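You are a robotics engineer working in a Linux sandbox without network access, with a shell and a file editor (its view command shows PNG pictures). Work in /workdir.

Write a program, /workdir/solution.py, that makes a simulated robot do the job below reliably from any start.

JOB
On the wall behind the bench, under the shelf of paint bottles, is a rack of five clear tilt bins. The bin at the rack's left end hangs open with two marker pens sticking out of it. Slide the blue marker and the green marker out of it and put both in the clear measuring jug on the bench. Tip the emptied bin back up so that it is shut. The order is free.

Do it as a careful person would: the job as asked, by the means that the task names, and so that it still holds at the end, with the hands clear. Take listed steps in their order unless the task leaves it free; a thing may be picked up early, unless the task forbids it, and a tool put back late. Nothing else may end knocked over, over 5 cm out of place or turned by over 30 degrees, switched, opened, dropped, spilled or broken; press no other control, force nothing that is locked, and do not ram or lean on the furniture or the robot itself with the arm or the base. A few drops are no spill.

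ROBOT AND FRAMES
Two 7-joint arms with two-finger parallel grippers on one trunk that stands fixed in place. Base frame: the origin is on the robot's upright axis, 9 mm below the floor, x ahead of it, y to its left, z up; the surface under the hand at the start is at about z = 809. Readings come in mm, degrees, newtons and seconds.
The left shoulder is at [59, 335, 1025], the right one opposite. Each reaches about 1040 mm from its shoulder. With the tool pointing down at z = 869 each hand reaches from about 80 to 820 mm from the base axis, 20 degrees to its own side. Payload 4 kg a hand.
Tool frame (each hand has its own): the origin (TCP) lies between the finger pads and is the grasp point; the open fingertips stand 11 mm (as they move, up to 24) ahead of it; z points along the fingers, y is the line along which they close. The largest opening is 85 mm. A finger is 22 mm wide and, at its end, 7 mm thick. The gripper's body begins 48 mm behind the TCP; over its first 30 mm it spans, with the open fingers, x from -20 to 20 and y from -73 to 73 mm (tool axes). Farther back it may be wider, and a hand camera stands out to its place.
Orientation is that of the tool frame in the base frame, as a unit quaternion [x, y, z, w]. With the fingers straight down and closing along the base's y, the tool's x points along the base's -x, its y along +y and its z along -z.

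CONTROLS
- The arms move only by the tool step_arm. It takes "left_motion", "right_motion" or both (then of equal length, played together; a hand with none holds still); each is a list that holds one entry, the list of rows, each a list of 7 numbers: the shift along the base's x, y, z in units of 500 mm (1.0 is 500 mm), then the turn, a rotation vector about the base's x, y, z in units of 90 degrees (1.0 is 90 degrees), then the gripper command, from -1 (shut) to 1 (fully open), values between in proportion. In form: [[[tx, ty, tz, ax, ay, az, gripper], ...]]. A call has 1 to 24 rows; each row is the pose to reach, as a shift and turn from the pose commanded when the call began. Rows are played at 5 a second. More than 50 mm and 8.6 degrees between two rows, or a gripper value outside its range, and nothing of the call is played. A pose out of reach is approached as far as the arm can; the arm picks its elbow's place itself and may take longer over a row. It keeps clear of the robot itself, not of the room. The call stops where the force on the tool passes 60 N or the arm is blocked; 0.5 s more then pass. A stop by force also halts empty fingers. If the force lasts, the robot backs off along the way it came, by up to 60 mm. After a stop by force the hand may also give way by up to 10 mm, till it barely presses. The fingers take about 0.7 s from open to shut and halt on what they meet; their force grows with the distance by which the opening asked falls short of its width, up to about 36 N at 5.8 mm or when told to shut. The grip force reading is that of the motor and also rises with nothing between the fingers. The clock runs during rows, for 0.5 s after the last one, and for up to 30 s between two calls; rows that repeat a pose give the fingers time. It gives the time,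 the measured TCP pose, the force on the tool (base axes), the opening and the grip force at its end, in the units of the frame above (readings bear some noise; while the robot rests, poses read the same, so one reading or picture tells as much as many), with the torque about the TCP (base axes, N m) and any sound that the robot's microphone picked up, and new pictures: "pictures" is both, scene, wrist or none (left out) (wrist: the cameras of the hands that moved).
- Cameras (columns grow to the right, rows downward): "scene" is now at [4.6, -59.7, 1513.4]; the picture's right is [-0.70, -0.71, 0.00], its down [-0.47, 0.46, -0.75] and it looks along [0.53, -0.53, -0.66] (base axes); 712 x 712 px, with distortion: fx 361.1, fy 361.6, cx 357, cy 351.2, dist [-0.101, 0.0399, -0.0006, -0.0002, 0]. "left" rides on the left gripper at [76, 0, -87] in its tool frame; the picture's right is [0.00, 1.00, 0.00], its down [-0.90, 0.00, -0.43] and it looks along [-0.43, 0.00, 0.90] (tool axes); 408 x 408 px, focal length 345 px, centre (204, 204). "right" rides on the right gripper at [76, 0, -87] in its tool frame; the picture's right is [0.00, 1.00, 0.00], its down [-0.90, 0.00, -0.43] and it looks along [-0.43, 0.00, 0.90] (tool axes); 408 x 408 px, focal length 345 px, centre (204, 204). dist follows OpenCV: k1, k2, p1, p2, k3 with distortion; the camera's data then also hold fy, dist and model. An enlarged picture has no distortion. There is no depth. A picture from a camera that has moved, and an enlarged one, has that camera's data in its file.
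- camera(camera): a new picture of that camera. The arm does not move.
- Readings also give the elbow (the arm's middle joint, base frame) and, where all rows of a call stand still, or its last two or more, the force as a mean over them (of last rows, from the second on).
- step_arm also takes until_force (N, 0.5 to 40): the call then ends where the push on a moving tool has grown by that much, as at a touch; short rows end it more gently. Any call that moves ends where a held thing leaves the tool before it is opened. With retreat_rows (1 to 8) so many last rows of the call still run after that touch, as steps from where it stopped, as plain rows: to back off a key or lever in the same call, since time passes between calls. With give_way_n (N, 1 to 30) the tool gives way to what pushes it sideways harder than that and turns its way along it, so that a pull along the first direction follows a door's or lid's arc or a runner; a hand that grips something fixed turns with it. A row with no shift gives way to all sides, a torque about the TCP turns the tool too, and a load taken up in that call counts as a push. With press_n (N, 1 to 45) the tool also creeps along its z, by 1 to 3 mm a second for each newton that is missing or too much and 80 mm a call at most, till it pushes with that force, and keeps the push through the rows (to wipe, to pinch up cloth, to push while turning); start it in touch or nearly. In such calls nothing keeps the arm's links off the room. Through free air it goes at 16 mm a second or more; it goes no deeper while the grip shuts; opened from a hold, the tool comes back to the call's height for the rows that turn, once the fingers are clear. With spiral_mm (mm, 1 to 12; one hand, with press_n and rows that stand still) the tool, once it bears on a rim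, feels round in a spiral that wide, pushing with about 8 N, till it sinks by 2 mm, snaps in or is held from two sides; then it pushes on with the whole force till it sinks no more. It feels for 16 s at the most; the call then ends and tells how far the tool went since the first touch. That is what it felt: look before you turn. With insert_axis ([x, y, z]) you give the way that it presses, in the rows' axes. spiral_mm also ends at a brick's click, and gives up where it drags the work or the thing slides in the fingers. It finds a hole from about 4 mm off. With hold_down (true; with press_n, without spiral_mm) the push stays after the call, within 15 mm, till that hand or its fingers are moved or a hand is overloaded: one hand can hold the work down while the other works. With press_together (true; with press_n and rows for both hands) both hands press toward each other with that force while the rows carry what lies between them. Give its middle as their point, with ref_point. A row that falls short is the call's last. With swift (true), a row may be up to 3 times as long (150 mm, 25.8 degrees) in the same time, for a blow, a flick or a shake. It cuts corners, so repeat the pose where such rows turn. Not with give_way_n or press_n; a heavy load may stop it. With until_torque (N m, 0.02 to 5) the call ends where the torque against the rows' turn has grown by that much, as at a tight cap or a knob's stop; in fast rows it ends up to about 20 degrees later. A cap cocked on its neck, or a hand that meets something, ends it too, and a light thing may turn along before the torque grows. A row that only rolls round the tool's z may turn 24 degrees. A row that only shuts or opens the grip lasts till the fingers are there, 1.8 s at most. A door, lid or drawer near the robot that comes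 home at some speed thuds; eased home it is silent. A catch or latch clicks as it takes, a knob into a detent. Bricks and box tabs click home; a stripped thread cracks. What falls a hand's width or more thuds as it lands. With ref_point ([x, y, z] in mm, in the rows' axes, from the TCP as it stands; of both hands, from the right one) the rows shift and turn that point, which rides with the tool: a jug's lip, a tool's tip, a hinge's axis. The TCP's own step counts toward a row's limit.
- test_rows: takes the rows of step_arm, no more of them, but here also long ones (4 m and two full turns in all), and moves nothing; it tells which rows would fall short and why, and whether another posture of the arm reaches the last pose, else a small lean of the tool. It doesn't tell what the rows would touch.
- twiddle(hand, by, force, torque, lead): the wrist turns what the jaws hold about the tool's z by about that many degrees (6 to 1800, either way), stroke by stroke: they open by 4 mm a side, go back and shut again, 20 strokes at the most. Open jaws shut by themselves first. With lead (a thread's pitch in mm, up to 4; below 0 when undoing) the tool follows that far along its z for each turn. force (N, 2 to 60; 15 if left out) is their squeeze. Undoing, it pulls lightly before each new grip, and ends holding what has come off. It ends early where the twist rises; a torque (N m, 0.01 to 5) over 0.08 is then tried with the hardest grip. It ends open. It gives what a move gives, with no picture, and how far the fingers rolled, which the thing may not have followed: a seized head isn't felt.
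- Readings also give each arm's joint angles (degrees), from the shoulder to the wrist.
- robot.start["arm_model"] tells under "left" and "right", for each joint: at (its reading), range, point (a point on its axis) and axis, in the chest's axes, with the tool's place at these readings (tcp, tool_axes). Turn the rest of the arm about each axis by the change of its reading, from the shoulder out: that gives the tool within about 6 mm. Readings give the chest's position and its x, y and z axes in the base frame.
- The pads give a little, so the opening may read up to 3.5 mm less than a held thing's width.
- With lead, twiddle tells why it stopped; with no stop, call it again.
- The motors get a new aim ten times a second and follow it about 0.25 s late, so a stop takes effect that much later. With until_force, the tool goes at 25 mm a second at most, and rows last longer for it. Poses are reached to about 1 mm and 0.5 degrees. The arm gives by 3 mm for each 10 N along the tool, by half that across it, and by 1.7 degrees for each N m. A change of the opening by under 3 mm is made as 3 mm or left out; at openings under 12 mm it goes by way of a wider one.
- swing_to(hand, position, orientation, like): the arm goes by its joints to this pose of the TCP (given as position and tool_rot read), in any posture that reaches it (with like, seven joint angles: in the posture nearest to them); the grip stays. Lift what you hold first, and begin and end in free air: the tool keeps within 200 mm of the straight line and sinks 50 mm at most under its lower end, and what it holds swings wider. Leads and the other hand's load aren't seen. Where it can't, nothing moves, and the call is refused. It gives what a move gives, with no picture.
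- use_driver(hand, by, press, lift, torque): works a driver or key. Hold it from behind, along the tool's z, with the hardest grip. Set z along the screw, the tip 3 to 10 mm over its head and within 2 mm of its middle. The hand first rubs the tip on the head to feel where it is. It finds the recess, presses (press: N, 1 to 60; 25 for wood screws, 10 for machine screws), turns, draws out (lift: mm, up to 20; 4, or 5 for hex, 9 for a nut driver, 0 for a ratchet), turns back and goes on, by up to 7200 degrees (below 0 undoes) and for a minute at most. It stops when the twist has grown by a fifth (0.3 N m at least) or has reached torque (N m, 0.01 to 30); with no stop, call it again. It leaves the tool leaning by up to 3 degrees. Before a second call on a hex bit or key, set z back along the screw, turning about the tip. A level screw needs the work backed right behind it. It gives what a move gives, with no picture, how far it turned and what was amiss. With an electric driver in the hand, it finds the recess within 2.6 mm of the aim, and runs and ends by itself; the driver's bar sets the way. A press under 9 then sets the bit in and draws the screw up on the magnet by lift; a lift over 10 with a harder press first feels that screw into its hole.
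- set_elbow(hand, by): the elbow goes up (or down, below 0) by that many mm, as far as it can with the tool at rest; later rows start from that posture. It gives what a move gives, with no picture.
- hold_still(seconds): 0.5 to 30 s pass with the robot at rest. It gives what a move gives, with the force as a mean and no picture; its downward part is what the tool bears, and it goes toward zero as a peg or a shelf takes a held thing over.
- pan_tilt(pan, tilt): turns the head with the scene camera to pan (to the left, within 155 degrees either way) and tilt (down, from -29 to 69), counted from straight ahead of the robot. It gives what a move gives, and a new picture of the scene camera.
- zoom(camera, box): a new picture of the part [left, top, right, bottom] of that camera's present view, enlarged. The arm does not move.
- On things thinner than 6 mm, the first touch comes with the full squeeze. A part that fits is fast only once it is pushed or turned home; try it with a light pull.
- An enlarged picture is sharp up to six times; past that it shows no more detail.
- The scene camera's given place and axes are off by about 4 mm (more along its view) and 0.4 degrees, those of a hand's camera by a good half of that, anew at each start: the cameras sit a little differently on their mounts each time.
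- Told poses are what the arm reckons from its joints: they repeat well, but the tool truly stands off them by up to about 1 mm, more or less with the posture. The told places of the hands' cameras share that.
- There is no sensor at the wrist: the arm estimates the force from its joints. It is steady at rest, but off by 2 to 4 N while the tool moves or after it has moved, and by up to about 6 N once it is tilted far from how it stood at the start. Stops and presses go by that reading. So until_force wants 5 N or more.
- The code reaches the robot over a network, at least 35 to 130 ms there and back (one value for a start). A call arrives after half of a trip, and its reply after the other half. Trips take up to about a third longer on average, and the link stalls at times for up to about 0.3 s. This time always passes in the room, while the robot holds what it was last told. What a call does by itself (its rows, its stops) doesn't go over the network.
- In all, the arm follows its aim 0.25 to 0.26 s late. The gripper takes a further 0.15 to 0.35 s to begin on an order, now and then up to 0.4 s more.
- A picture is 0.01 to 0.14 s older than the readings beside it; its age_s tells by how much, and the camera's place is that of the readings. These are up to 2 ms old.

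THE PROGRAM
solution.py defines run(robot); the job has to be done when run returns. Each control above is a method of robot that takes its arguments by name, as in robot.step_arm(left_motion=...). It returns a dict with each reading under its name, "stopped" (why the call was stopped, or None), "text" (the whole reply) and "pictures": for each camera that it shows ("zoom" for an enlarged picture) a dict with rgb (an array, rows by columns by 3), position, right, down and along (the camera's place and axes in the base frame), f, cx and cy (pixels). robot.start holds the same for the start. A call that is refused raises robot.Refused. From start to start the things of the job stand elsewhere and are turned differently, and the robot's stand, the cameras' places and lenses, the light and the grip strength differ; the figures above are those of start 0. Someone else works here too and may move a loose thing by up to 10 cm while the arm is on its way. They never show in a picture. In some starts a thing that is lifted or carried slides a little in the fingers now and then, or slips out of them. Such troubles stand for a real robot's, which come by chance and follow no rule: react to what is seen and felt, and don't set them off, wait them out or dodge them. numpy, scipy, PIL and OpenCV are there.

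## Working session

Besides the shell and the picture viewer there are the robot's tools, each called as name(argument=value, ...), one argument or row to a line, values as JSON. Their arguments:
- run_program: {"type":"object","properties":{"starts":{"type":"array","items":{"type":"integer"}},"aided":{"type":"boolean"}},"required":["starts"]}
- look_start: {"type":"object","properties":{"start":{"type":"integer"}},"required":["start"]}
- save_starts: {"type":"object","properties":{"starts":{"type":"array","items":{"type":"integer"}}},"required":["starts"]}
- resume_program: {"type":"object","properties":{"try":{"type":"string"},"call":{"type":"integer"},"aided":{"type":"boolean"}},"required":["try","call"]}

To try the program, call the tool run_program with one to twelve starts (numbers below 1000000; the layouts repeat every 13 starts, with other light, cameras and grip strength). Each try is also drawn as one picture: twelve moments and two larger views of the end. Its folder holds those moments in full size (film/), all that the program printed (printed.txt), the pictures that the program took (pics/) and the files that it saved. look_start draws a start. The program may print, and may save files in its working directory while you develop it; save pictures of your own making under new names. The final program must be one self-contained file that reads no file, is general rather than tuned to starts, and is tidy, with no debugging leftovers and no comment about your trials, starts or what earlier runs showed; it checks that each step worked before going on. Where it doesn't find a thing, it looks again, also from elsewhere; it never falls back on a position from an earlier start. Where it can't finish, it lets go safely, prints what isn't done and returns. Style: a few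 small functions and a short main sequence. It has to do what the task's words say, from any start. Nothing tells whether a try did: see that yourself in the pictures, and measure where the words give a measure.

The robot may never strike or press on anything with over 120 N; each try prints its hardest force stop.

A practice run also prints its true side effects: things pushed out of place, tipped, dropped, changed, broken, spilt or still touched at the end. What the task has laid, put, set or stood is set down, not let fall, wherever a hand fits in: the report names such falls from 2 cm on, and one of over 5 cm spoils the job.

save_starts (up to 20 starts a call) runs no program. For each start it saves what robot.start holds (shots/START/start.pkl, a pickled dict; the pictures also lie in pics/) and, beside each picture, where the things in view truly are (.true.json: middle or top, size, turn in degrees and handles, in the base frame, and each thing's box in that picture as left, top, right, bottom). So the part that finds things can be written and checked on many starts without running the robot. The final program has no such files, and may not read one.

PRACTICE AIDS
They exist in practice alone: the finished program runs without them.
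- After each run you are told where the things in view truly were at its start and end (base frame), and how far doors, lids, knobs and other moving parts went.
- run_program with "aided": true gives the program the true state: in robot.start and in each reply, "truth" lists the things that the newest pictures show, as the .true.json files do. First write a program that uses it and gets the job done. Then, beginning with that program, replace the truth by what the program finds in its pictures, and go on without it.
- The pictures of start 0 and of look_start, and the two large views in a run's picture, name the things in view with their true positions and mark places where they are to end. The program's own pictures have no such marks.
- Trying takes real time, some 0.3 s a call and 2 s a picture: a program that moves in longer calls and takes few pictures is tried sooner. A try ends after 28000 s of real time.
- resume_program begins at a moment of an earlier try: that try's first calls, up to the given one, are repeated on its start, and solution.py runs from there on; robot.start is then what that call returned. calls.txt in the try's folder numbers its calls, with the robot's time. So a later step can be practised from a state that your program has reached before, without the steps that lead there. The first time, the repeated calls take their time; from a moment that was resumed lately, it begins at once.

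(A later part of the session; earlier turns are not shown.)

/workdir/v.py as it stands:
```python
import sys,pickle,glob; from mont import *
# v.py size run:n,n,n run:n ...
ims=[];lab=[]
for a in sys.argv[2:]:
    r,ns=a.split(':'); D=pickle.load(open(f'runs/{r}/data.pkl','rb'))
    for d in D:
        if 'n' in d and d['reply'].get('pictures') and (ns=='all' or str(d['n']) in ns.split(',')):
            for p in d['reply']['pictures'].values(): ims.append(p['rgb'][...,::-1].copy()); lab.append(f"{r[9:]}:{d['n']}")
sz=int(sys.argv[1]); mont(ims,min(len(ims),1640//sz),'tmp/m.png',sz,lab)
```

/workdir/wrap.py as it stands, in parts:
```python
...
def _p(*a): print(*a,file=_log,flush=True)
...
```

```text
truly, at the end (base frame, mm): marker pen middle [480.0, 222.0, 860.0], turned -1.0 degrees; measuring jug middle [484.0, 229.0, 863.0], turned 101.0 degrees; marker pen middle [484.0, 194.0, 863.0], turned -57.0 degrees; first confetti bin middle [832.0, 14.0, 1132.0], turned to -0.0 degrees (shut 0.0, open 38.0); glitter jar middle [830.0, 16.0, 1375.0], turned -112.0 degrees; mica jar middle [829.0, -87.0, 1123.0], turned -113.0 degrees; first mica bin middle [817.0, -111.0, 1132.0], turned to -0.0 degrees (shut 0.0, open 38.0); glitter jar middle [821.0, -46.0, 1375.0], turned -117.0 degrees; mica jar middle [823.0, -136.0, 1123.0], turned -99.0 degrees; glitter jar middle [816.0, -109.0, 1375.0], turned -108.0 degrees; acrylic paint bottle middle [842.0, 122.0, 1400.0], turned -96.0 degrees; acrylic paint bottle middle [846.0, 166.0, 1400.0], turned -85.0 degrees; glitter jar middle [808.0, -169.0, 1375.0], turned -101.0 degrees; flock jar middle [815.0, -211.0, 1123.0], turned -104.0 degrees; drying cabinet door middle [551.0, -58.0, 911.0], turned to 0.0 degrees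 (shut 0.0, open 115.0); acrylic paint bottle middle [852.0, 212.0, 1400.0], turned -102.0 degrees
truly, parts that move: first confetti bin turns from 0 (shut) to 38 (open) degrees: 38 at the start, -0 to 38 on the way, -0 at the end; drying cabinet start key slides from 0 (shut) to 4 (open) mm: -0 at the start, -0 to -0 on the way, -0 at the end; first sand bin turns from 0 (shut) to 38 (open) degrees: -0 at the start, -0 to -0 on the way, -0 at the end; first chalk bin turns from 0 (shut) to 38 (open) degrees: -0 at the start, -0 to -0 on the way, -0 at the end; first flock bin turns from 0 (shut) to 38 (open) degrees: -0 at the start, -0 to -0 on the way, -0 at the end; resin lamp start key slides from 0 (shut) to 4 (open) mm: -0 at the start, -0 to -0 on the way, -0 at the end; first mica bin turns from 0 (shut) to 38 (open) degrees: -0 at the start, -0 to -0 on the way, -0 at the end; drying cabinet door turns from 0 (shut) to 115 (open) degrees: 0 at the start, 0 to 0 on the way, 0 at the end

start 36: the program ran to its end; ended at 106 s after 68 calls; force stops 0; side effects: none; picture: runs/015_start36/film.png
truly, at the start (base frame, mm): marker pen middle [781.0, -94.0, 1173.0], turned 0.0 degrees; measuring jug middle [461.0, -150.0, 877.0], turned -169.0 degrees; marker pen middle [782.0, -144.0, 1173.0], turned 0.0 degrees; first confetti bin middle [817.0, -119.0, 1152.0], turned to 38.0 degrees (shut 0.0, open 38.0); drying cabinet door middle [575.0, -223.0, 925.0], turned to 0.0 degrees (shut 0.0, open 115.0); drying cabinet start key middle [582.0, -407.0, 904.0], slid to -0.0 (shut 0.0, open 4.0); drying cabinet middle [714.0, -257.0, 924.0], turned -90.0 degrees; wrapped mug blank middle [347.0, 219.0, 852.0], turned -90.0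 degrees; misprinted card middle [346.0, 349.0, 805.0], turned -90.0 degrees; first flock bin middle [847.0, -369.0, 1146.0], turned to -0.0 degrees (shut 0.0, open 38.0); flock jar middle [856.0, -343.0, 1137.0], turned -97.0 degrees; first mica bin middle [846.0, -244.0, 1146.0], turned to -0.0 degrees (shut 0.0, open 38.0); wet watercolor card middle [349.0, -291.0, 805.0], turned -90.0 degrees; heat press heat dial middle [630.0, 450.0, 902.0], turned to 0.0 degrees (shut 0.0, open 180.0); flock jar middle [856.0, -393.0, 1137.0], turned -110.0 degrees; mica jar middle [855.0, -268.0, 1137.0], turned -93.0 degrees
truly, at the end (base frame, mm): marker pen middle [470.0, -144.0, 873.0], turned 17.0 degrees; measuring jug middle [461.0, -150.0, 877.0], turned -169.0 degrees; marker pen middle [466.0, -167.0, 879.0], turned -39.0 degrees; first confetti bin middle [845.0, -119.0, 1146.0], turned to -0.0 degrees (shut 0.0, open 38.0); glitter jar middle [843.0, -116.0, 1389.0], turned -105.0 degrees; first mica bin middle [846.0, -244.0, 1146.0], turned to -0.0 degrees (shut 0.0, open 38.0); mica jar middle [855.0, -218.0, 1137.0], turned -106.0 degrees; glitter jar middle [842.0, -179.0, 1389.0], turned -110.0 degrees; mica jar middle [855.0, -268.0, 1137.0], turned -93.0 degrees; glitter jar middle [845.0, -242.0, 1389.0], turned -101.0 degrees; acrylic paint bottle middle [843.0, -10.0, 1414.0], turned -89.0 degrees; acrylic paint bottle middle [842.0, 35.0, 1414.0], turned -78.0 degrees; glitter jar middle [844.0, -303.0, 1389.0], turned -94.0 degrees; flock jar middle [856.0, -343.0, 1137.0], turned -97.0 degrees; drying cabinet door middle [575.0, -223.0, 925.0], turned to 0.0 degrees (shut 0.0, open 115.0); acrylic paint bottle middle [842.0, 81.0, 1414.0], turned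 -95.0 degrees
truly, parts that move: first confetti bin turns from 0 (shut) to 38 (open) degrees: 38 at the start, -0 to 38 on the way, -0 at the end; drying cabinet door turns from 0 (shut) to 115 (open) degrees: 0 at the start, 0 to 0 on the way, 0 at the end; drying cabinet start key slides from 0 (shut) to 4 (open) mm: -0 at the start, -0 to -0 on the way, -0 at the end; first flock bin turns from 0 (shut) to 38 (open) degrees: -0 at the start, -0 to -0 on the way, -0 at the end; first mica bin turns from 0 (shut) to 38 (open) degrees: -0 at the start, -0 to -0 on the way, -0 at the end; heat press heat dial turns from 0 (shut) to 180 (open) degrees: 0 at the start, 0 to 0 on the way, 0 at the end; first sand bin turns from 0 (shut) to 38 (open) degrees: -0 at the start, -0 to -0 on the way, -0 at the end; mug press clamp lever turns from 0 (shut) to 50 (open) degrees: 0 at the start, 0 to 0 on the way, 0 at the end

start 37: the program ran to its end; ended at 110 s after 68 calls; force stops 0; side effects: none; picture: runs/015_start37/film.png
truly, at the start (base frame, mm): marker pen middle [856.0, 59.0, 1166.0], turned 2.0 degrees; measuring jug middle [533.0, 43.0, 870.0], turned 106.0 degrees; marker pen middle [857.0, 9.0, 1166.0], turned 2.0 degrees; first confetti bin middle [892.0, 35.0, 1145.0], turned to 38.0 degrees (shut 0.0, open 38.0); wrapped mug blank middle [414.0, 360.0, 845.0], turned -88.0 degrees; filled resin mold middle [437.0, -439.0, 803.0], turned 1.0 degrees; misprinted card middle [418.0, 190.0, 798.0], turned -88.0 degrees; misprinted card middle [409.0, 490.0, 798.0], turned -88.0 degrees; drying cabinet start key middle [663.0, -259.0, 897.0], slid to -0.0 (shut 0.0, open 4.0); wet watercolor card middle [429.0, -150.0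, 798.0], turned -88.0 degrees; filled resin mold middle [440.0, -539.0, 803.0], turned -5.0 degrees; drying cabinet door middle [653.0, -76.0, 918.0], turned to 0.0 degrees (shut 0.0, open 115.0)
truly, at the end (base frame, mm): marker pen middle [534.0, 28.0, 866.0], turned 26.0 degrees; measuring jug middle [533.0, 43.0, 870.0], turned 106.0 degrees; marker pen middle [530.0, 6.0, 873.0], turned 18.0 degrees; first confetti bin middle [920.0, 35.0, 1139.0], turned to -0.0 degrees (shut 0.0, open 38.0); glitter jar middle [918.0, 38.0, 1382.0], turned -103.0 degrees; glitter jar middle [918.0, -25.0, 1382.0], turned -109.0 degrees; mica jar middle [932.0, -64.0, 1130.0], turned -105.0 degrees; first mica bin middle [924.0, -89.0, 1139.0], turned to -0.0 degrees (shut 0.0, open 38.0); acrylic paint bottle middle [915.0, 144.0, 1407.0], turned -88.0 degrees; mica jar middle [934.0, -114.0, 1130.0], turned -91.0 degrees; glitter jar middle [923.0, -88.0, 1382.0], turned -100.0 degrees; acrylic paint bottle middle [913.0, 189.0, 1407.0], turned -76.0 degrees; glitter jar middle [923.0, -149.0, 1382.0], turned -93.0 degrees; acrylic paint bottle middle [912.0, 235.0, 1407.0], turned -94.0 degrees; drying cabinet door middle [653.0, -76.0, 918.0], turned to 0.0 degrees (shut 0.0, open 115.0); flock jar middle [936.0, -189.0, 1130.0], turned -96.0 degrees
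truly, parts that move: first confetti bin turns from 0 (shut) to 38 (open) degrees: 38 at the start, -0 to 38 on the way, -0 at the end; drying cabinet start key slides from 0 (shut) to 4 (open) mm: -0 at the start, -0 to -0 on the way, -0 at the end; drying cabinet door turns from 0 (shut) to 115 (open) degrees: 0 at the start, 0 to 0 on the way, 0 at the end; first mica bin turns from 0 (shut) to 38 (open) degrees: -0 at the start, -0 to -0 on the way, -0 at the end; first flock bin turns from 0 (shut) to 38 (open) degrees: -0 at the start, -0 to -0 on the way, -0 at the end; mug press clamp lever turns from 0 (shut) to 50 (open) degrees: 0 at the start, 0 to 0 on the way, 0 at the end; mug press power switch turns from 0 (shut) to 40 (open) degrees: -0 at the start, -0 to -0 on the way, -0 at the end

start 38: the program ran to its end; ended at 95 s after 67 calls; force stops 0; side effects: none; picture: runs/015_start38/film.png
truly, at the start (base frame, mm): marker pen middle [690.0, -654.0, 1163.0], turned -7.0 degrees; measuring jug middle [406.0, -463.0, 867.0], turned -118.0 degrees; marker pen middle [684.0, -704.0, 1163.0], turned -7.0 degrees; first confetti bin middle [722.0, -683.0, 1143.0], turned to 38.0 degrees (shut 0.0, open 38.0); heat press top platen middle [637.0, 72.0, 898.0], turned to -0.8 degrees (shut 0.0, open 62.0); heat press middle [680.0, 19.0, 860.0], turned -97.0 degrees; heat press power switch middle [694.0, -86.0, 889.0], turned to -0.0 degrees (shut 0.0, open 40.0); wet watercolor card middle [237.0, -798.0, 795.0], turned -97.0 degrees; heat press plug middle [881.0, -128.0, 925.0], turned -97.0 degrees; heat press heat dial middle [606.0, -96.0, 893.0], turned to 0.0 degrees (shut 0.0, open 180.0); drying cabinet door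 middle [469.0, -758.0, 915.0], turned to 0.0 degrees (shut 0.0, open 115.0); misprinted card middle [276.0, -460.0, 795.0], turned -97.0 degrees; heat press cord middle [821.0, -114.0, 819.0]; acrylic paint bottle middle [809.0, -167.0, 1405.0], turned -104.0 degrees
truly, at the end (base frame, mm): marker pen middle [402.0, -453.0, 868.0], turned 27.0 degrees; measuring jug middle [406.0, -463.0, 867.0], turned -118.0 degrees; marker pen middle [419.0, -469.0, 867.0], turned 28.0 degrees; first confetti bin middle [750.0, -687.0, 1137.0], turned to -0.0 degrees (shut 0.0, open 38.0); glitter jar middle [748.0, -684.0, 1380.0], turned -112.0 degrees; glitter jar middle [739.0, -746.0, 1380.0], turned -117.0 degrees; mica jar middle [748.0, -787.0, 1127.0], turned -113.0 degrees; first mica bin middle [736.0, -811.0, 1137.0], turned to -0.0 degrees (shut 0.0, open 38.0); heat press top platen middle [637.0, 72.0, 898.0], turned to -0.8 degrees (shut 0.0, open 62.0); glitter jar middle [735.0, -809.0, 1380.0], turned -108.0 degrees; mica jar middle [742.0, -837.0, 1127.0], turned -100.0 degrees; acrylic paint bottle middle [761.0, -578.0, 1405.0], turned -96.0 degrees; acrylic paint bottle middle [765.0, -534.0, 1405.0], turned -85.0 degrees; glitter jar middle [726.0, -870.0, 1380.0], turned -101.0 degrees; heat press middle [680.0, 19.0, 860.0], turned -97.0 degrees; acrylic paint bottle middle [771.0, -488.0, 1405.0], turned -102.0 degrees
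truly, parts that move: first confetti bin turns from 0 (shut) to 38 (open) degrees: 38 at the start, -0 to 38 on the way, -0 at the end; heat press top platen turns from 0 (shut) to 62 (open) degrees: -0.8 at the start, -0.8 to -0.8 on the way, -0.8 at the end; heat press power switch turns from 0 (shut) to 40 (open) degrees: -0 at the start, -0 to -0 on the way, -0 at the end; heat press heat dial turns from 0 (shut) to 180 (open) degrees: 0 at the start, 0 to 0 on the way, 0 at the end; drying cabinet door turns from 0 (shut) to 115 (open) degrees: 0 at the start, 0 to 0 on the way, 0 at the end; drying cabinet start key slides from 0 (shut) to 4 (open) mm: -0 at the start, -0 to -0 on the way, -0 at the end; first mica bin turns from 0 (shut) to 38 (open) degrees: -0 at the start, -0 to -0 on the way, -0 at the end; first flock bin turns from 0 (shut) to 38 (open) degrees: -0 at the start, -0 to -0 on the way, -0 at the end

start 39: the program ran to its end; ended at 105 s after 68 calls; force stops 0; side effects: none; picture: runs/015_start39/film.png
truly, at the start (base frame, mm): marker pen middle [847.0, 176.0, 1164.0], turned -5.0 degrees; measuring jug middle [513.0, 225.0, 868.0], turned -103.0 degrees; marker pen middle [843.0, 126.0, 1164.0], turned -5.0 degrees; first confetti bin middle [880.0, 148.0, 1143.0], turned to 38.0 degrees (shut 0.0, open 38.0); resin lamp start key middle [719.0, -380.0, 889.0], slid to -0.0 (shut 0.0, open 4.0); misprinted card middle [428.0, 359.0, 796.0], turned -95.0 degrees; drying cabinet start key middle [618.0, -117.0, 895.0], slid to -0.0 (shut 0.0, open 4.0); filled resin mold middle [363.0, -368.0, 801.0], turned -11.0 degrees; battery pack middle [451.0, -517.0, 826.0], turned -85.0 degrees; filled resin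 mold middle [372.0, -269.0, 801.0], turned -6.0 degrees; wrapped mug blank middle [444.0, 528.0, 843.0], turned -95.0 degrees; first chalk bin middle [864.0, -353.0, 1137.0], turned to -0.0 degrees (shut 0.0, open 38.0); chalk jar middle [870.0, -379.0, 1128.0], turned -89.0 degrees; chalk jar middle [875.0, -329.0, 1128.0], turned -71.0 degrees; resin lamp middle [752.0, -343.0, 840.0], turned -95.0 degrees; resin lamp tray middle [723.0, -340.0, 820.0], slid to 0.0 (shut 0.0, open 105.0)
truly, at the end (base frame, mm): marker pen middle [510.0, 245.0, 865.0], turned 21.0 degrees; measuring jug middle [513.0, 225.0, 868.0], turned -103.0 degrees; marker pen middle [503.0, 218.0, 871.0], turned 4.0 degrees; first confetti bin middle [908.0, 145.0, 1137.0], turned to -0.0 degrees (shut 0.0, open 38.0); glitter jar middle [906.0, 148.0, 1380.0], turned -110.0 degrees; mica jar middle [908.0, 45.0, 1128.0], turned -112.0 degrees; first mica bin middle [897.0, 21.0, 1137.0], turned to -0.0 degrees (shut 0.0, open 38.0); glitter jar middle [899.0, 85.0, 1380.0], turned -115.0 degrees; mica jar middle [904.0, -5.0, 1128.0], turned -98.0 degrees; glitter jar middle [896.0, 22.0, 1380.0], turned -107.0 degrees; acrylic paint bottle middle [916.0, 253.0, 1405.0], turned -94.0 degrees; acrylic paint bottle middle [919.0, 298.0, 1405.0], turned -83.0 degrees; glitter jar middle [889.0, -38.0, 1380.0], turned -99.0 degrees; flock jar middle [897.0, -80.0, 1128.0], turned -103.0 degrees; drying cabinet door middle [629.0, 67.0, 916.0], turned to 0.0 degrees (shut 0.0, open 115.0); acrylic paint bottle middle [924.0, 344.0, 1405.0], turned -101.0 degrees
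truly, parts that move: first confetti bin turns from 0 (shut) to 38 (open) degrees: 38 at the start, -0 to 38 on the way, -0 at the end; resin lamp start key slides from 0 (shut) to 4 (open) mm: -0 at the start, -0 to -0 on the way, -0 at the end; drying cabinet start key slides from 0 (shut) to 4 (open) mm: -0 at the start, -0 to -0 on the way, -0 at the end; first chalk bin turns from 0 (shut) to 38 (open) degrees: -0 at the start, -0 to -0 on the way, -0 at the end; resin lamp tray slides from 0 (shut) to 105 (open) mm: 0 at the start, 0 to 0 on the way, 0 at the end; first sand bin turns from 0 (shut) to 38 (open) degrees: -0 at the start, -0 to -0 on the way, -0 at the end; first mica bin turns from 0 (shut) to 38 (open) degrees: -0 at the start, -0 to -0 on the way, -0 at the end; first flock bin turns from 0 (shut) to 38 (open) degrees: -0 at the start, -0 to -0 on the way, -0 at the end

start 40: the program ran to its end; ended at 111 s after 68 calls; force stops 0; side effects: none; picture: runs/015_start40/film.png
truly, at the start (base frame, mm): marker pen middle [704.0, 270.0, 1163.0], turned 6.0 degrees; measuring jug middle [344.0, 193.0, 867.0], turned -18.0 degrees; marker pen middle [709.0, 220.0, 1163.0], turned 6.0 degrees; first confetti bin middle [742.0, 249.0, 1142.0], turned to 38.0 degrees (shut 0.0, open 38.0); mug press clamp lever middle [630.0, 464.0, 969.0], turned to 0.0 degrees (shut 0.0, open 50.0); filled resin mold middle [333.0, -356.0, 800.0], turned 0.0 degrees; drying cabinet door middle [511.0, 121.0, 915.0], turned to 0.0 degrees (shut 0.0, open 115.0); filled resin mold middle [322.0, -257.0, 800.0], turned 5.0 degrees; battery pack middle [447.0, -485.0, 825.0], turned -74.0 degrees; misprinted card middle [258.0,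 370.0, 795.0], turned -84.0 degrees; wrapped mug blank middle [241.0, 539.0, 842.0], turned -84.0 degrees; mug press power switch middle [630.0, 419.0, 851.0], turned to -0.0 degrees (shut 0.0, open 40.0); resin lamp start key middle [684.0, -300.0, 888.0], slid to -0.0 (shut 0.0, open 4.0); drying cabinet start key middle [535.0, -61.0, 894.0], slid to -0.0 (shut 0.0, open 4.0); mug press middle [618.0, 538.0, 854.0], turned -84.0 degrees; resin lamp tray middle [680.0, -260.0, 818.0], slid to 0.0 (shut 0.0, open 105.0)
truly, at the end (base frame, mm): marker pen middle [322.0, 193.0, 863.0], turned -58.0 degrees; measuring jug middle [340.0, 192.0, 867.0], turned -12.0 degrees; marker pen middle [331.0, 173.0, 870.0], turned 67.0 degrees; first confetti bin middle [770.0, 252.0, 1136.0], turned to -0.0 degrees (shut 0.0, open 38.0); glitter jar middle [767.0, 254.0, 1379.0], turned -99.0 degrees; mica jar middle [789.0, 153.0, 1127.0], turned -101.0 degrees; first mica bin middle [783.0, 127.0, 1136.0], turned to -0.0 degrees (shut 0.0, open 38.0); glitter jar middle [772.0, 191.0, 1379.0], turned -104.0 degrees; mica jar middle [794.0, 103.0, 1127.0], turned -87.0 degrees; glitter jar middle [781.0, 129.0, 1379.0], turned -96.0 degrees; acrylic paint bottle middle [757.0, 360.0, 1404.0], turned -83.0 degrees; acrylic paint bottle middle [751.0, 404.0, 1404.0], turned -72.0 degrees; glitter jar middle [786.0, 68.0, 1379.0], turned -88.0 degrees; flock jar middle [802.0, 29.0, 1127.0], turned -92.0 degrees; drying cabinet door middle [511.0, 121.0, 915.0], turned to 0.0 degrees (shut 0.0, open 115.0); acrylic paint bottle middle [747.0, 450.0, 1404.0], turned -90.0 degrees
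truly, parts that move: first confetti bin turns from 0 (shut) to 38 (open) degrees: 38 at the start, -0 to 38 on the way, -0 at the end; mug press clamp lever turns from 0 (shut) to 50 (open) degrees: 0 at the start, 0 to 0 on the way, 0 at the end; drying cabinet door turns from 0 (shut) to 115 (open) degrees: 0 at the start, 0 to 0 on the way, 0 at the end; mug press power switch turns from 0 (shut) to 40 (open) degrees: -0 at the start, -0 to -0 on the way, -0 at the end; resin lamp start key slides from 0 (shut) to 4 (open) mm: -0 at the start, -0 to -0 on the way, -0 at the end; drying cabinet start key slides from 0 (shut) to 4 (open) mm: -0 at the start, -0 to -0 on the way, -0 at the end; resin lamp tray slides from 0 (shut) to 105 (open) mm: 0 at the start, 0 to 0 on the way, 0 at the end; heat press heat dial turns from 0 (shut) to 180 (open) degrees: 0 at the start, 0 to 0 on the way, 0 at the end

start 41: the program ran to its end; ended at 103 s after 67 calls; force stops 0; side effects: none; picture: runs/015_start41/film.png
truly, at the start (base frame, mm): marker pen middle [857.0, -336.0, 1159.0], turned -4.0 degrees; measuring jug middle [515.0, -335.0, 863.0], turned -5.0 degrees; marker pen middle [854.0, -386.0, 1159.0], turned -4.0 degrees; first confetti bin middle [891.0, -364.0, 1138.0], turned to 38.0 degrees (shut 0.0, open 38.0); drying cabinet door middle [642.0, -449.0, 911.0], turned to 0.0 degrees (shut 0.0, open 115.0); coaster blank middle [470.0, 318.0, 792.0], turned -7.0 degrees; coaster blank middle [481.0, 468.0, 792.0], turned -3.0 degrees; misprinted card middle [436.0, -160.0, 791.0], turned -94.0 degrees; wet watercolor card middle [411.0, -500.0, 791.0], turned -94.0 degrees; misprinted card middle [457.0, 139.0, 791.0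], turned -94.0 degrees; drying cabinet start key middle [634.0, -633.0, 890.0], slid to -0.0 (shut 0.0, open 4.0); mug press clamp lever middle [819.0, -133.0, 965.0], turned to 0.0 degrees (shut 0.0, open 50.0); drying cabinet middle [778.0, -493.0, 910.0], turned -94.0 degrees; first mica bin middle [910.0, -490.0, 1132.0], turned to -0.0 degrees (shut 0.0, open 38.0); mica jar middle [921.0, -466.0, 1123.0], turned -111.0 degrees; mug press power switch middle [811.0, -177.0, 847.0], turned to -0.0 degrees (shut 0.0, open 40.0)
truly, at the end (base frame, mm): marker pen middle [489.0, -321.0, 858.0], turned 23.0 degrees; measuring jug middle [515.0, -335.0, 863.0], turned -5.0 degrees; marker pen middle [483.0, -346.0, 865.0], turned -4.0 degrees; first confetti bin middle [919.0, -366.0, 1132.0], turned to -0.0 degrees (shut 0.0, open 38.0); glitter jar middle [917.0, -363.0, 1375.0], turned -109.0 degrees; mica jar middle [921.0, -466.0, 1123.0], turned -111.0 degrees; first mica bin middle [910.0, -490.0, 1132.0], turned to -0.0 degrees (shut 0.0, open 38.0); glitter jar middle [911.0, -426.0, 1375.0], turned -114.0 degrees; mica jar middle [917.0, -516.0, 1123.0], turned -97.0 degrees; glitter jar middle [909.0, -489.0, 1375.0], turned -106.0 degrees; acrylic paint bottle middle [925.0, -257.0, 1400.0], turned -93.0 degrees; acrylic paint bottle middle [927.0, -213.0, 1400.0], turned -82.0 degrees; glitter jar middle [903.0, -550.0, 1375.0], turned -98.0 degrees; flock jar middle [912.0, -591.0, 1123.0], turned -102.0 degrees; acrylic paint bottle middle [931.0, -166.0, 1400.0], turned -100.0 degrees; drying cabinet door middle [642.0, -449.0, 911.0], turned to 0.0 degrees (shut 0.0, open 115.0)
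truly, parts that move: first confetti bin turns from 0 (shut) to 38 (open) degrees: 38 at the start, -0 to 38 on the way, -0 at the end; drying cabinet door turns from 0 (shut) to 115 (open) degrees: 0 at the start, 0 to 0 on the way, 0 at the end; drying cabinet start key slides from 0 (shut) to 4 (open) mm: -0 at the start, -0 to -0 on the way, -0 at the end; mug press clamp lever turns from 0 (shut) to 50 (open) degrees: 0 at the start, 0 to 0 on the way, 0 at the end; first mica bin turns from 0 (shut) to 38 (open) degrees: -0 at the start, -0 to -0 on the way, -0 at the end; mug press power switch turns from 0 (shut) to 40 (open) degrees: -0 at the start, -0 to -0 on the way, -0 at the end; first flock bin turns from 0 (shut) to 38 (open) degrees: -0 at the start, -0 to -0 on the way, -0 at the end

start 42: the program ran to its end; ended at 125 s after 68 calls; force stops 0; side effects: none; picture: runs/015_start42/film.png
truly, at the start (base frame, mm): marker pen middle [854.0, -93.0, 1165.0], turned 3.0 degrees; measuring jug middle [469.0, -152.0, 869.0], turned 75.0 degrees; marker pen middle [857.0, -143.0, 1165.0], turned 3.0 degrees; first confetti bin middle [891.0, -116.0, 1144.0], turned to 38.0 degrees (shut 0.0, open 38.0); wrapped mug blank middle [404.0, 196.0, 844.0], turned -87.0 degrees; misprinted card middle [396.0, 326.0, 797.0], turned -87.0 degrees; wet watercolor card middle [433.0, -313.0, 797.0], turned -87.0 degrees; drying cabinet door middle [655.0, -233.0, 917.0], turned to 0.0 degrees (shut 0.0, open 115.0); coaster blank middle [385.0, 505.0, 798.0], turned 1.0 degrees; drying cabinet start key middle [671.0, -417.0, 896.0], slid to -0.0 (shut 0.0, open 4.0); heat press heat dial middle [674.0, 442.0, 894.0], turned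 to 0.0 degrees (shut 0.0, open 180.0); filled resin mold middle [450.0, -603.0, 802.0], turned 3.0 degrees
truly, at the end (base frame, mm): marker pen middle [463.0, -169.0, 865.0], turned 36.0 degrees; measuring jug middle [469.0, -152.0, 869.0], turned 75.0 degrees; marker pen middle [474.0, -180.0, 875.0], turned 3.0 degrees; first confetti bin middle [919.0, -115.0, 1138.0], turned to -0.0 degrees (shut 0.0, open 38.0); glitter jar middle [917.0, -112.0, 1381.0], turned -102.0 degrees; first mica bin middle [926.0, -239.0, 1138.0], turned to -0.0 degrees (shut 0.0, open 38.0); mica jar middle [934.0, -214.0, 1129.0], turned -103.0 degrees; glitter jar middle [919.0, -175.0, 1381.0], turned -107.0 degrees; mica jar middle [937.0, -264.0, 1129.0], turned -90.0 degrees; glitter jar middle [925.0, -238.0, 1381.0], turned -98.0 degrees; acrylic paint bottle middle [911.0, -6.0, 1406.0], turned -86.0 degrees; acrylic paint bottle middle [907.0, 38.0, 1406.0], turned -75.0 degrees; glitter jar middle [927.0, -299.0, 1381.0], turned -91.0 degrees; flock jar middle [941.0, -339.0, 1129.0], turned -94.0 degrees; drying cabinet door middle [655.0, -233.0, 917.0], turned to 0.0 degrees (shut 0.0, open 115.0); acrylic paint bottle middle [905.0, 85.0, 1406.0], turned -92.0 degrees
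truly, parts that move: first confetti bin turns from 0 (shut) to 38 (open) degrees: 38 at the start, -0 to 38 on the way, -0 at the end; drying cabinet door turns from 0 (shut) to 115 (open) degrees: 0 at the start, 0 to 0 on the way, 0 at the end; drying cabinet start key slides from 0 (shut) to 4 (open) mm: -0 at the start, -0 to -0 on the way, -0 at the end; heat press heat dial turns from 0 (shut) to 180 (open) degrees: 0 at the start, 0 to 0 on the way, 0 at the end; first mica bin turns from 0 (shut) to 38 (open) degrees: -0 at the start, -0 to -0 on the way, -0 at the end; first flock bin turns from 0 (shut) to 38 (open) degrees: -0 at the start, -0 to -0 on the way, -0 at the end; mug press clamp lever turns from 0 (shut) to 50 (open) degrees: 0 at the start, 0 to 0 on the way, 0 at the end; mug press power switch turns from 0 (shut) to 40 (open) degrees: -0 at the start, -0 to -0 on the way, -0 at the end

start 43: the program ran to its end; ended at 107 s after 67 calls; force stops 0; side effects: none; picture: runs/015_start43/film.png
truly, at the start (base frame, mm): marker pen middle [826.0, -517.0, 1167.0], turned 3.0 degrees; measuring jug middle [473.0, -552.0, 870.0], turned 122.0 degrees; marker pen middle [828.0, -567.0, 1166.0], turned 3.0 degrees; first confetti bin middle [863.0, -540.0, 1146.0], turned to 38.0 degrees (shut 0.0, open 38.0); heat press top platen middle [651.0, 189.0, 901.0], turned to -0.8 degrees (shut 0.0, open 62.0); wrapped mug blank middle [377.0, -226.0, 846.0], turned -87.0 degrees; misprinted card middle [385.0, -395.0, 799.0], turned -87.0 degrees; heat press heat dial middle [649.0, 19.0, 896.0], turned to 0.0 degrees (shut 0.0, open 180.0); coaster blank middle [352.0, 234.0, 800.0], turned 4.0 degrees; heat press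 middle [702.0, 145.0, 863.0], turned -87.0 degrees; coaster blank middle [360.0, 84.0, 800.0], turned 1.0 degrees; heat press power switch middle [734.0, 44.0, 892.0], turned to -0.0 degrees (shut 0.0, open 40.0); misprinted card middle [369.0, -96.0, 799.0], turned -87.0 degrees; mug press clamp lever middle [762.0, -320.0, 973.0], turned to 0.0 degrees (shut 0.0, open 50.0)
truly, at the end (base frame, mm): marker pen middle [475.0, -560.0, 867.0], turned 20.0 degrees; measuring jug middle [473.0, -552.0, 870.0], turned 122.0 degrees; marker pen middle [478.0, -584.0, 870.0], turned 7.0 degrees; first confetti bin middle [891.0, -539.0, 1140.0], turned to -0.0 degrees (shut 0.0, open 38.0); glitter jar middle [888.0, -537.0, 1383.0], turned -102.0 degrees; glitter jar middle [890.0, -599.0, 1383.0], turned -107.0 degrees; mica jar middle [905.0, -638.0, 1130.0], turned -104.0 degrees; first mica bin middle [897.0, -664.0, 1140.0], turned to -0.0 degrees (shut 0.0, open 38.0); heat press top platen middle [651.0, 189.0, 901.0], turned to -0.8 degrees (shut 0.0, open 62.0); glitter jar middle [896.0, -662.0, 1383.0], turned -99.0 degrees; mica jar middle [908.0, -688.0, 1130.0], turned -90.0 degrees; acrylic paint bottle middle [883.0, -430.0, 1408.0], turned -86.0 degrees; acrylic paint bottle middle [879.0, -386.0, 1408.0], turned -75.0 degrees; glitter jar middle [898.0, -723.0, 1383.0], turned -91.0 degrees; acrylic paint bottle middle [877.0, -339.0, 1408.0], turned -92.0 degrees; flock jar middle [911.0, -763.0, 1130.0], turned -95.0 degrees
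truly, parts that move: first confetti bin turns from 0 (shut) to 38 (open) degrees: 38 at the start, -0 to 38 on the way, -0 at the end; heat press top platen turns from 0 (shut) to 62 (open) degrees: -0.8 at the start, -0.8 to -0.8 on the way, -0.8 at the end; heat press heat dial turns from 0 (shut) to 180 (open) degrees: 0 at the start, 0 to 0 on the way, 0 at the end; heat press power switch turns from 0 (shut) to 40 (open) degrees: -0 at the start, -0 to -0 on the way, -0 at the end; mug press clamp lever turns from 0 (shut) to 50 (open) degrees: 0 at the start, 0 to 0 on the way, 0 at the end; first mica bin turns from 0 (shut) to 38 (open) degrees: -0 at the start, -0 to -0 on the way, -0 at the end; first flock bin turns from 0 (shut) to 38 (open) degrees: -0 at the start, -0 to -0 on the way, -0 at the end; drying cabinet door turns from 0 (shut) to 115 (open) degrees: 0 at the start, 0 to 0 on the way, 0 at the end
```

```bash
cd /workdir && for d in runs/015_*; do echo $d $(cat $d/printed.txt | head -3) $(grep -c . $d/log.txt) $(grep -E "handle_angle" $d/log.txt | awk '{print $NF}'); done; cut -c1-170 runs/015_start40/log.txt | grep -v camera | sed -n 24,75p
```

```text
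runs/015_start32 101 0
runs/015_start33 101 0
runs/015_start34 100 0
runs/015_start35 101 -2
runs/015_start36 101 -2
runs/015_start37 101 -2
runs/015_start38 100 0
runs/015_start39 101 0
runs/015_start40 101 -4
runs/015_start41 100 0
runs/015_start42 101 0
runs/015_start43 100 0
21 step_arm l 7 42.1 [ 589.3  259.8 1310. ] J [-58 -10 -61  89   2  35 -13] F [-1.2, -0.3, 2.2] gap 17.7  
  < take [] [-50.1   1.1 124.3]
22 step_arm l 9 44.5 [ 271.9  160.7 1199.8] J [-46 -42 -50  91 -11  91 -40] F [-0.7, -0.3, 1.0] gap 17.1  
23 step_arm l 2 45.5 [ 272.9  160.9 1120.6] J [-45 -46 -53 104 -15  80 -41] F [-2.0, 0.0, 0.6] gap 17.1  
  < jug_in [] [330.  200.5 790.4]
25 test_rows every row is in reach
  < standing_pose [] ([319.8 212.9 926.4], tool(35,32))
26 step_arm l 2 46.7 [ 319.4  212.8 1096.6] J [-49 -41 -54 111 -13  68 -36] F [-1.4, 0.4, 0.9] gap 17.1  
27 step_arm l 20 54.8 [320.9 212.9 930.1] J [-59 -41 -81 133 -21  36 -44] F [-1.1, -0.4, 1.0] gap 17.1  stopped in row 19 (left hand): the force on the tool changed by as
  < jug_in [] [330.  198.  790.4]
29 step_arm l 2 56.3 [320.7 212.9 930.1] J [-59 -41 -81 133 -21  36 -44] F [-1.1, -0.5, 0.9] gap 31.9  
30 step_arm l 7 58.3 [ 319.   213.2 1096.8] J [-45 -37 -55 111  -8  67 -43] F [-0.8, -1.3, 0.2] gap 31.9  
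  < stand_in_jug [] None
31 step_arm l 2 59.8 [ 253.1  189.7 1120.2] J [-36 -44 -49 108  -9  78 -45] F [-0.9, -1.1, -0.1] gap 85.2  
33 step_arm l 2 60.8 [ 292.8  131.8 1119.6] J [-47 -42 -62 100 -13  79 -49] F [-1.7, 0.7, 0.9] gap 85.2  
  < caps_in_stereo ['blue'] [array([308.7, 164.4, 909.3])]
35 step_arm l 1 61.7 [ 272.1  160.4 1120.5] J [-40 -42 -55 104 -11  78 -47] F [-1.3, -0.7, -0.4] gap 85.2  
  < jug_in [] [327.5 200.5 790.4]
  < is_in_jug ['blue'] True
  < move_marker ['blue'] True
37 step_arm l 10 64.6 [ 581.6  270.7 1269.9] J [-51  -4 -60  89  12  42 -20] F [-2.5, -0.1, 2.0] gap 85.2  
39 step_arm l 2 66.0 [ 586.9  200.3 1269.4] J [-37   6 -72  85  44  54 -51] F [-1.7, 0.1, 1.5] gap 85.2  
  < caps_in_stereo ['green'] [array([ 669.8,  216.1, 1211.4])]
  < caps_in_bin [] {'green': array([ 669.8,  216.1, 1211.4])}
41 test_rows every row is in reach
42 step_arm l 2 67.7 [ 594.7  210.6 1307.1] J [-45   0 -70  87  38  43 -46] F [-1.8, -0.7, 1.5] gap 40.0  
43 step_arm l 14 73.5 [ 675.7  215.6 1203.4] J [-24  17 -59  94  75  42 -76] F [-1.1, -0.6, 1.4] gap 40.0  
44 step_arm l 2 75.0 [ 675.5  215.5 1203.6] J [-24  17 -59  94  75  42 -75] F [-1.8, 0.1, 1.5] gap 17.7  
45 step_arm l 7 77.0 [ 595.6  210.9 1307.1] J [-43   0 -69  86  39  45 -47] F [-1.5, 1.0, 1.7] gap 17.7  
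  < take [] [-49.4  -1.4 122.9]
46 step_arm l 9 79.4 [ 270.   159.9 1200.4] J [-31 -30 -57  91   2  89 -60] F [0.1, -0.2, 0.3] gap 17.7  
47 step_arm l 3 80.6 [ 269.5  161.9 1120.2] J [-32 -33 -61 104   0  77 -63] F [-1.8, 0.4, 0.4] gap 17.7  
  < jug_in [] [327.5 200.5 790.4]
49 test_rows every row is in reach
  < standing_pose [] ([335.8 186.4 924.8], tool(35,32))
50 step_arm l 2 81.9 [ 336.4  186.8 1094.7] J [-43 -27 -68 108   2  66 -61] F [-1.9, -0.3, 0.0] gap 17.1  
51 step_arm l 19 89.6 [335.7 186.5 925.5] J [-64 -34 -94 129  -7  35 -63] F [-2.0, 0.2, 1.6] gap 15.5  stopped in row 18 (left hand): the force on the tool changed by as 
  < jug_in [] [330.  198.  790.4]
53 step_arm l 2 91.3 [335.8 185.7 925.4] J [-64 -34 -94 129  -7  35 -63] F [-2.3, 1.0, 0.1] gap 32.5  
54 step_arm l 7 93.3 [ 335.2  185.7 1094.8] J [-42 -27 -67 108   2  65 -61] F [-1.2, -0.5, 0.0] gap 32.5  
  < stand_in_jug [] None
55 step_arm l 3 95.0 [ 250.6  190.2 1120.2] J [-25 -35 -53 108   0  77 -60] F [-0.3, -0.5, 0.2] gap 84.9  
57 step_arm l 2 96.0 [ 289.6  132.  1120.9] J [-40 -33 -69 100  -2  77 -63] F [-1.7, -0.2, -0.1] gap 84.9  
  < caps_in_stereo ['green'] [array([313.8, 153.9, 923.2])]
59 step_arm l 1 96.9 [ 269.6  160.6 1120.1] J [-31 -33 -60 105  -1  76 -62] F [-0.4, -0.7, 0.0] gap 84.9  
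  < jug_in [] [325.  198.  790.4]
  < is_in_jug ['green'] True
  < move_marker ['green'] True
  < caps_in_bin [] {}
61 step_arm l 2 99.1 [ 269.8  160.4 1119.2] J [-32 -33 -61 105  -1  76 -62] F [-1.1, -1.0, 0.7] gap 0.0  
62 test_rows every row is in reach
63 step_arm l 10 101.8 [ 620.3  238.7 1145. ] J [-96 -18 -99 115  25  -2 -45] F [-2.4, 0.4, 2.2] gap 0.0  
```

```bash
cd /workdir && python3 v.py 408 015_start40:28,32,36,48,52,56,58,60
```

```text
(no output)
```

View /workdir/tmp/m.png

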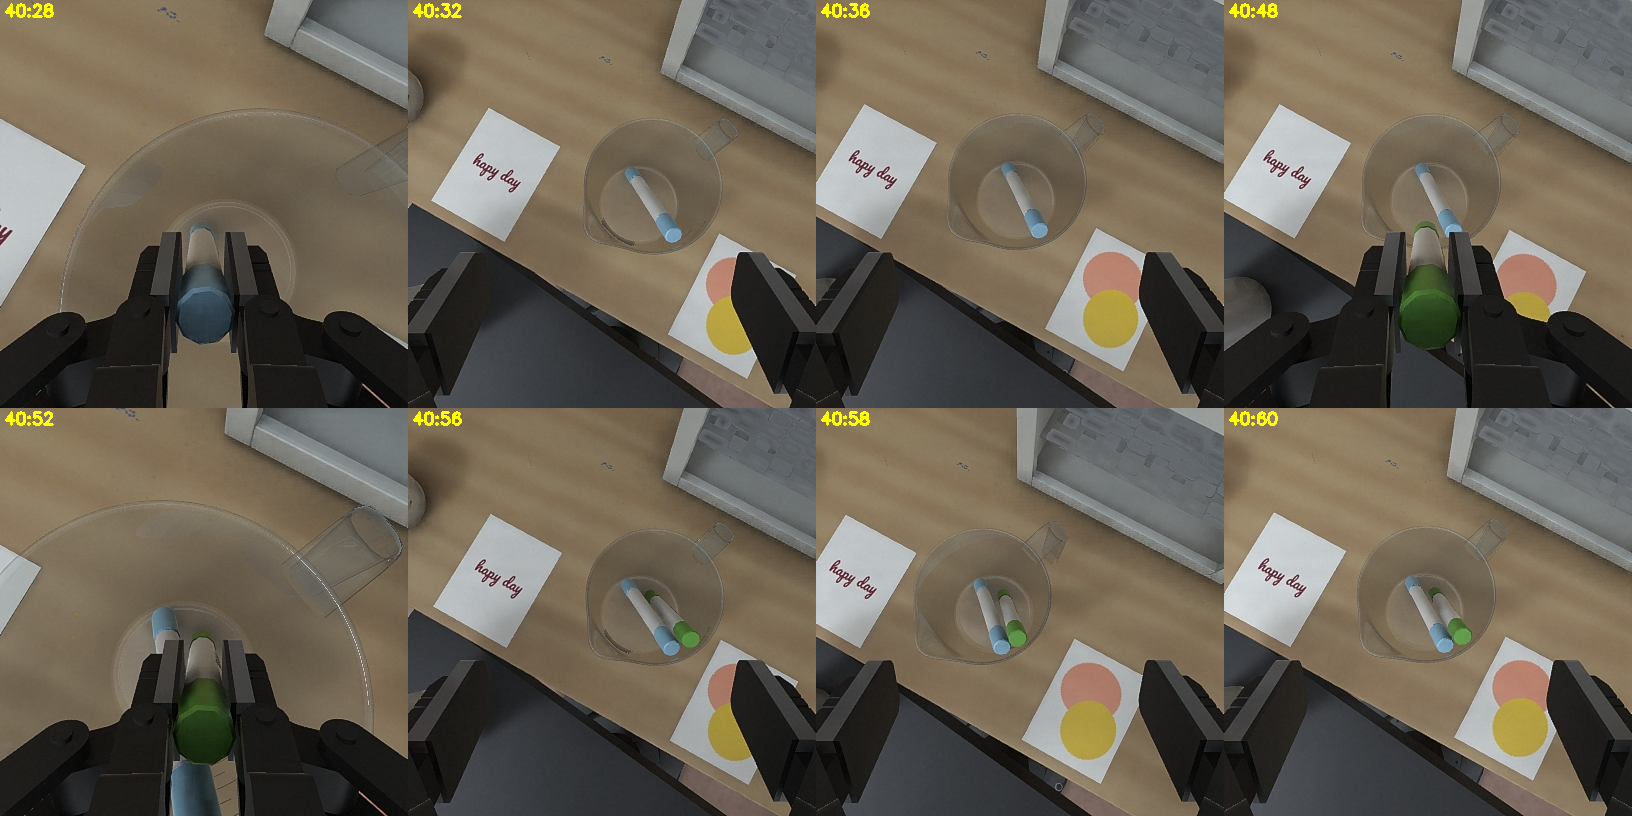

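```bash
cd /workdir
cat > drop.py <<'E'

# ======== development only: let go once on the way, to exercise the recovery
_drop=dict(at=None,rows=0,done=False)
def _before(spy,name,k):
    if _drop['at'] is None:
        rs=np.random.RandomState(int(abs(np.sum(spy.start['pictures']['scene']['position']))*1000)%2**31)
        _drop['at']=int(rs.randint(*DROP_RANGE)); _p('drop at row',_drop['at'])
    if name!='step_arm' or _drop['done']: return k
    h='left' if 'left_motion' in k else 'right'
    last=[d['reply'] for d in _data if d.get('call')=='step_arm']
    rows=k[h+'_motion'][0]
    if last and 12<last[-1][h+'_finger_gap']<24 and rows[0][6]==-1:
        i=_drop['at']-_drop['rows']
        if i<len(rows):
            rows=rows[:i]+[r[:6]+[-0.3] for r in rows[i:i+2]]; rows+=[rows[-1]]*2
            _drop['done']=True; _p('DROP')
            return {h+'_motion':[rows]}
        _drop['rows']+=len(rows)
    return k
E
(cat main.py wrap.py drop.py; echo "DROP_RANGE=(2,14)") > solution.py
```

```text
(no output)
```

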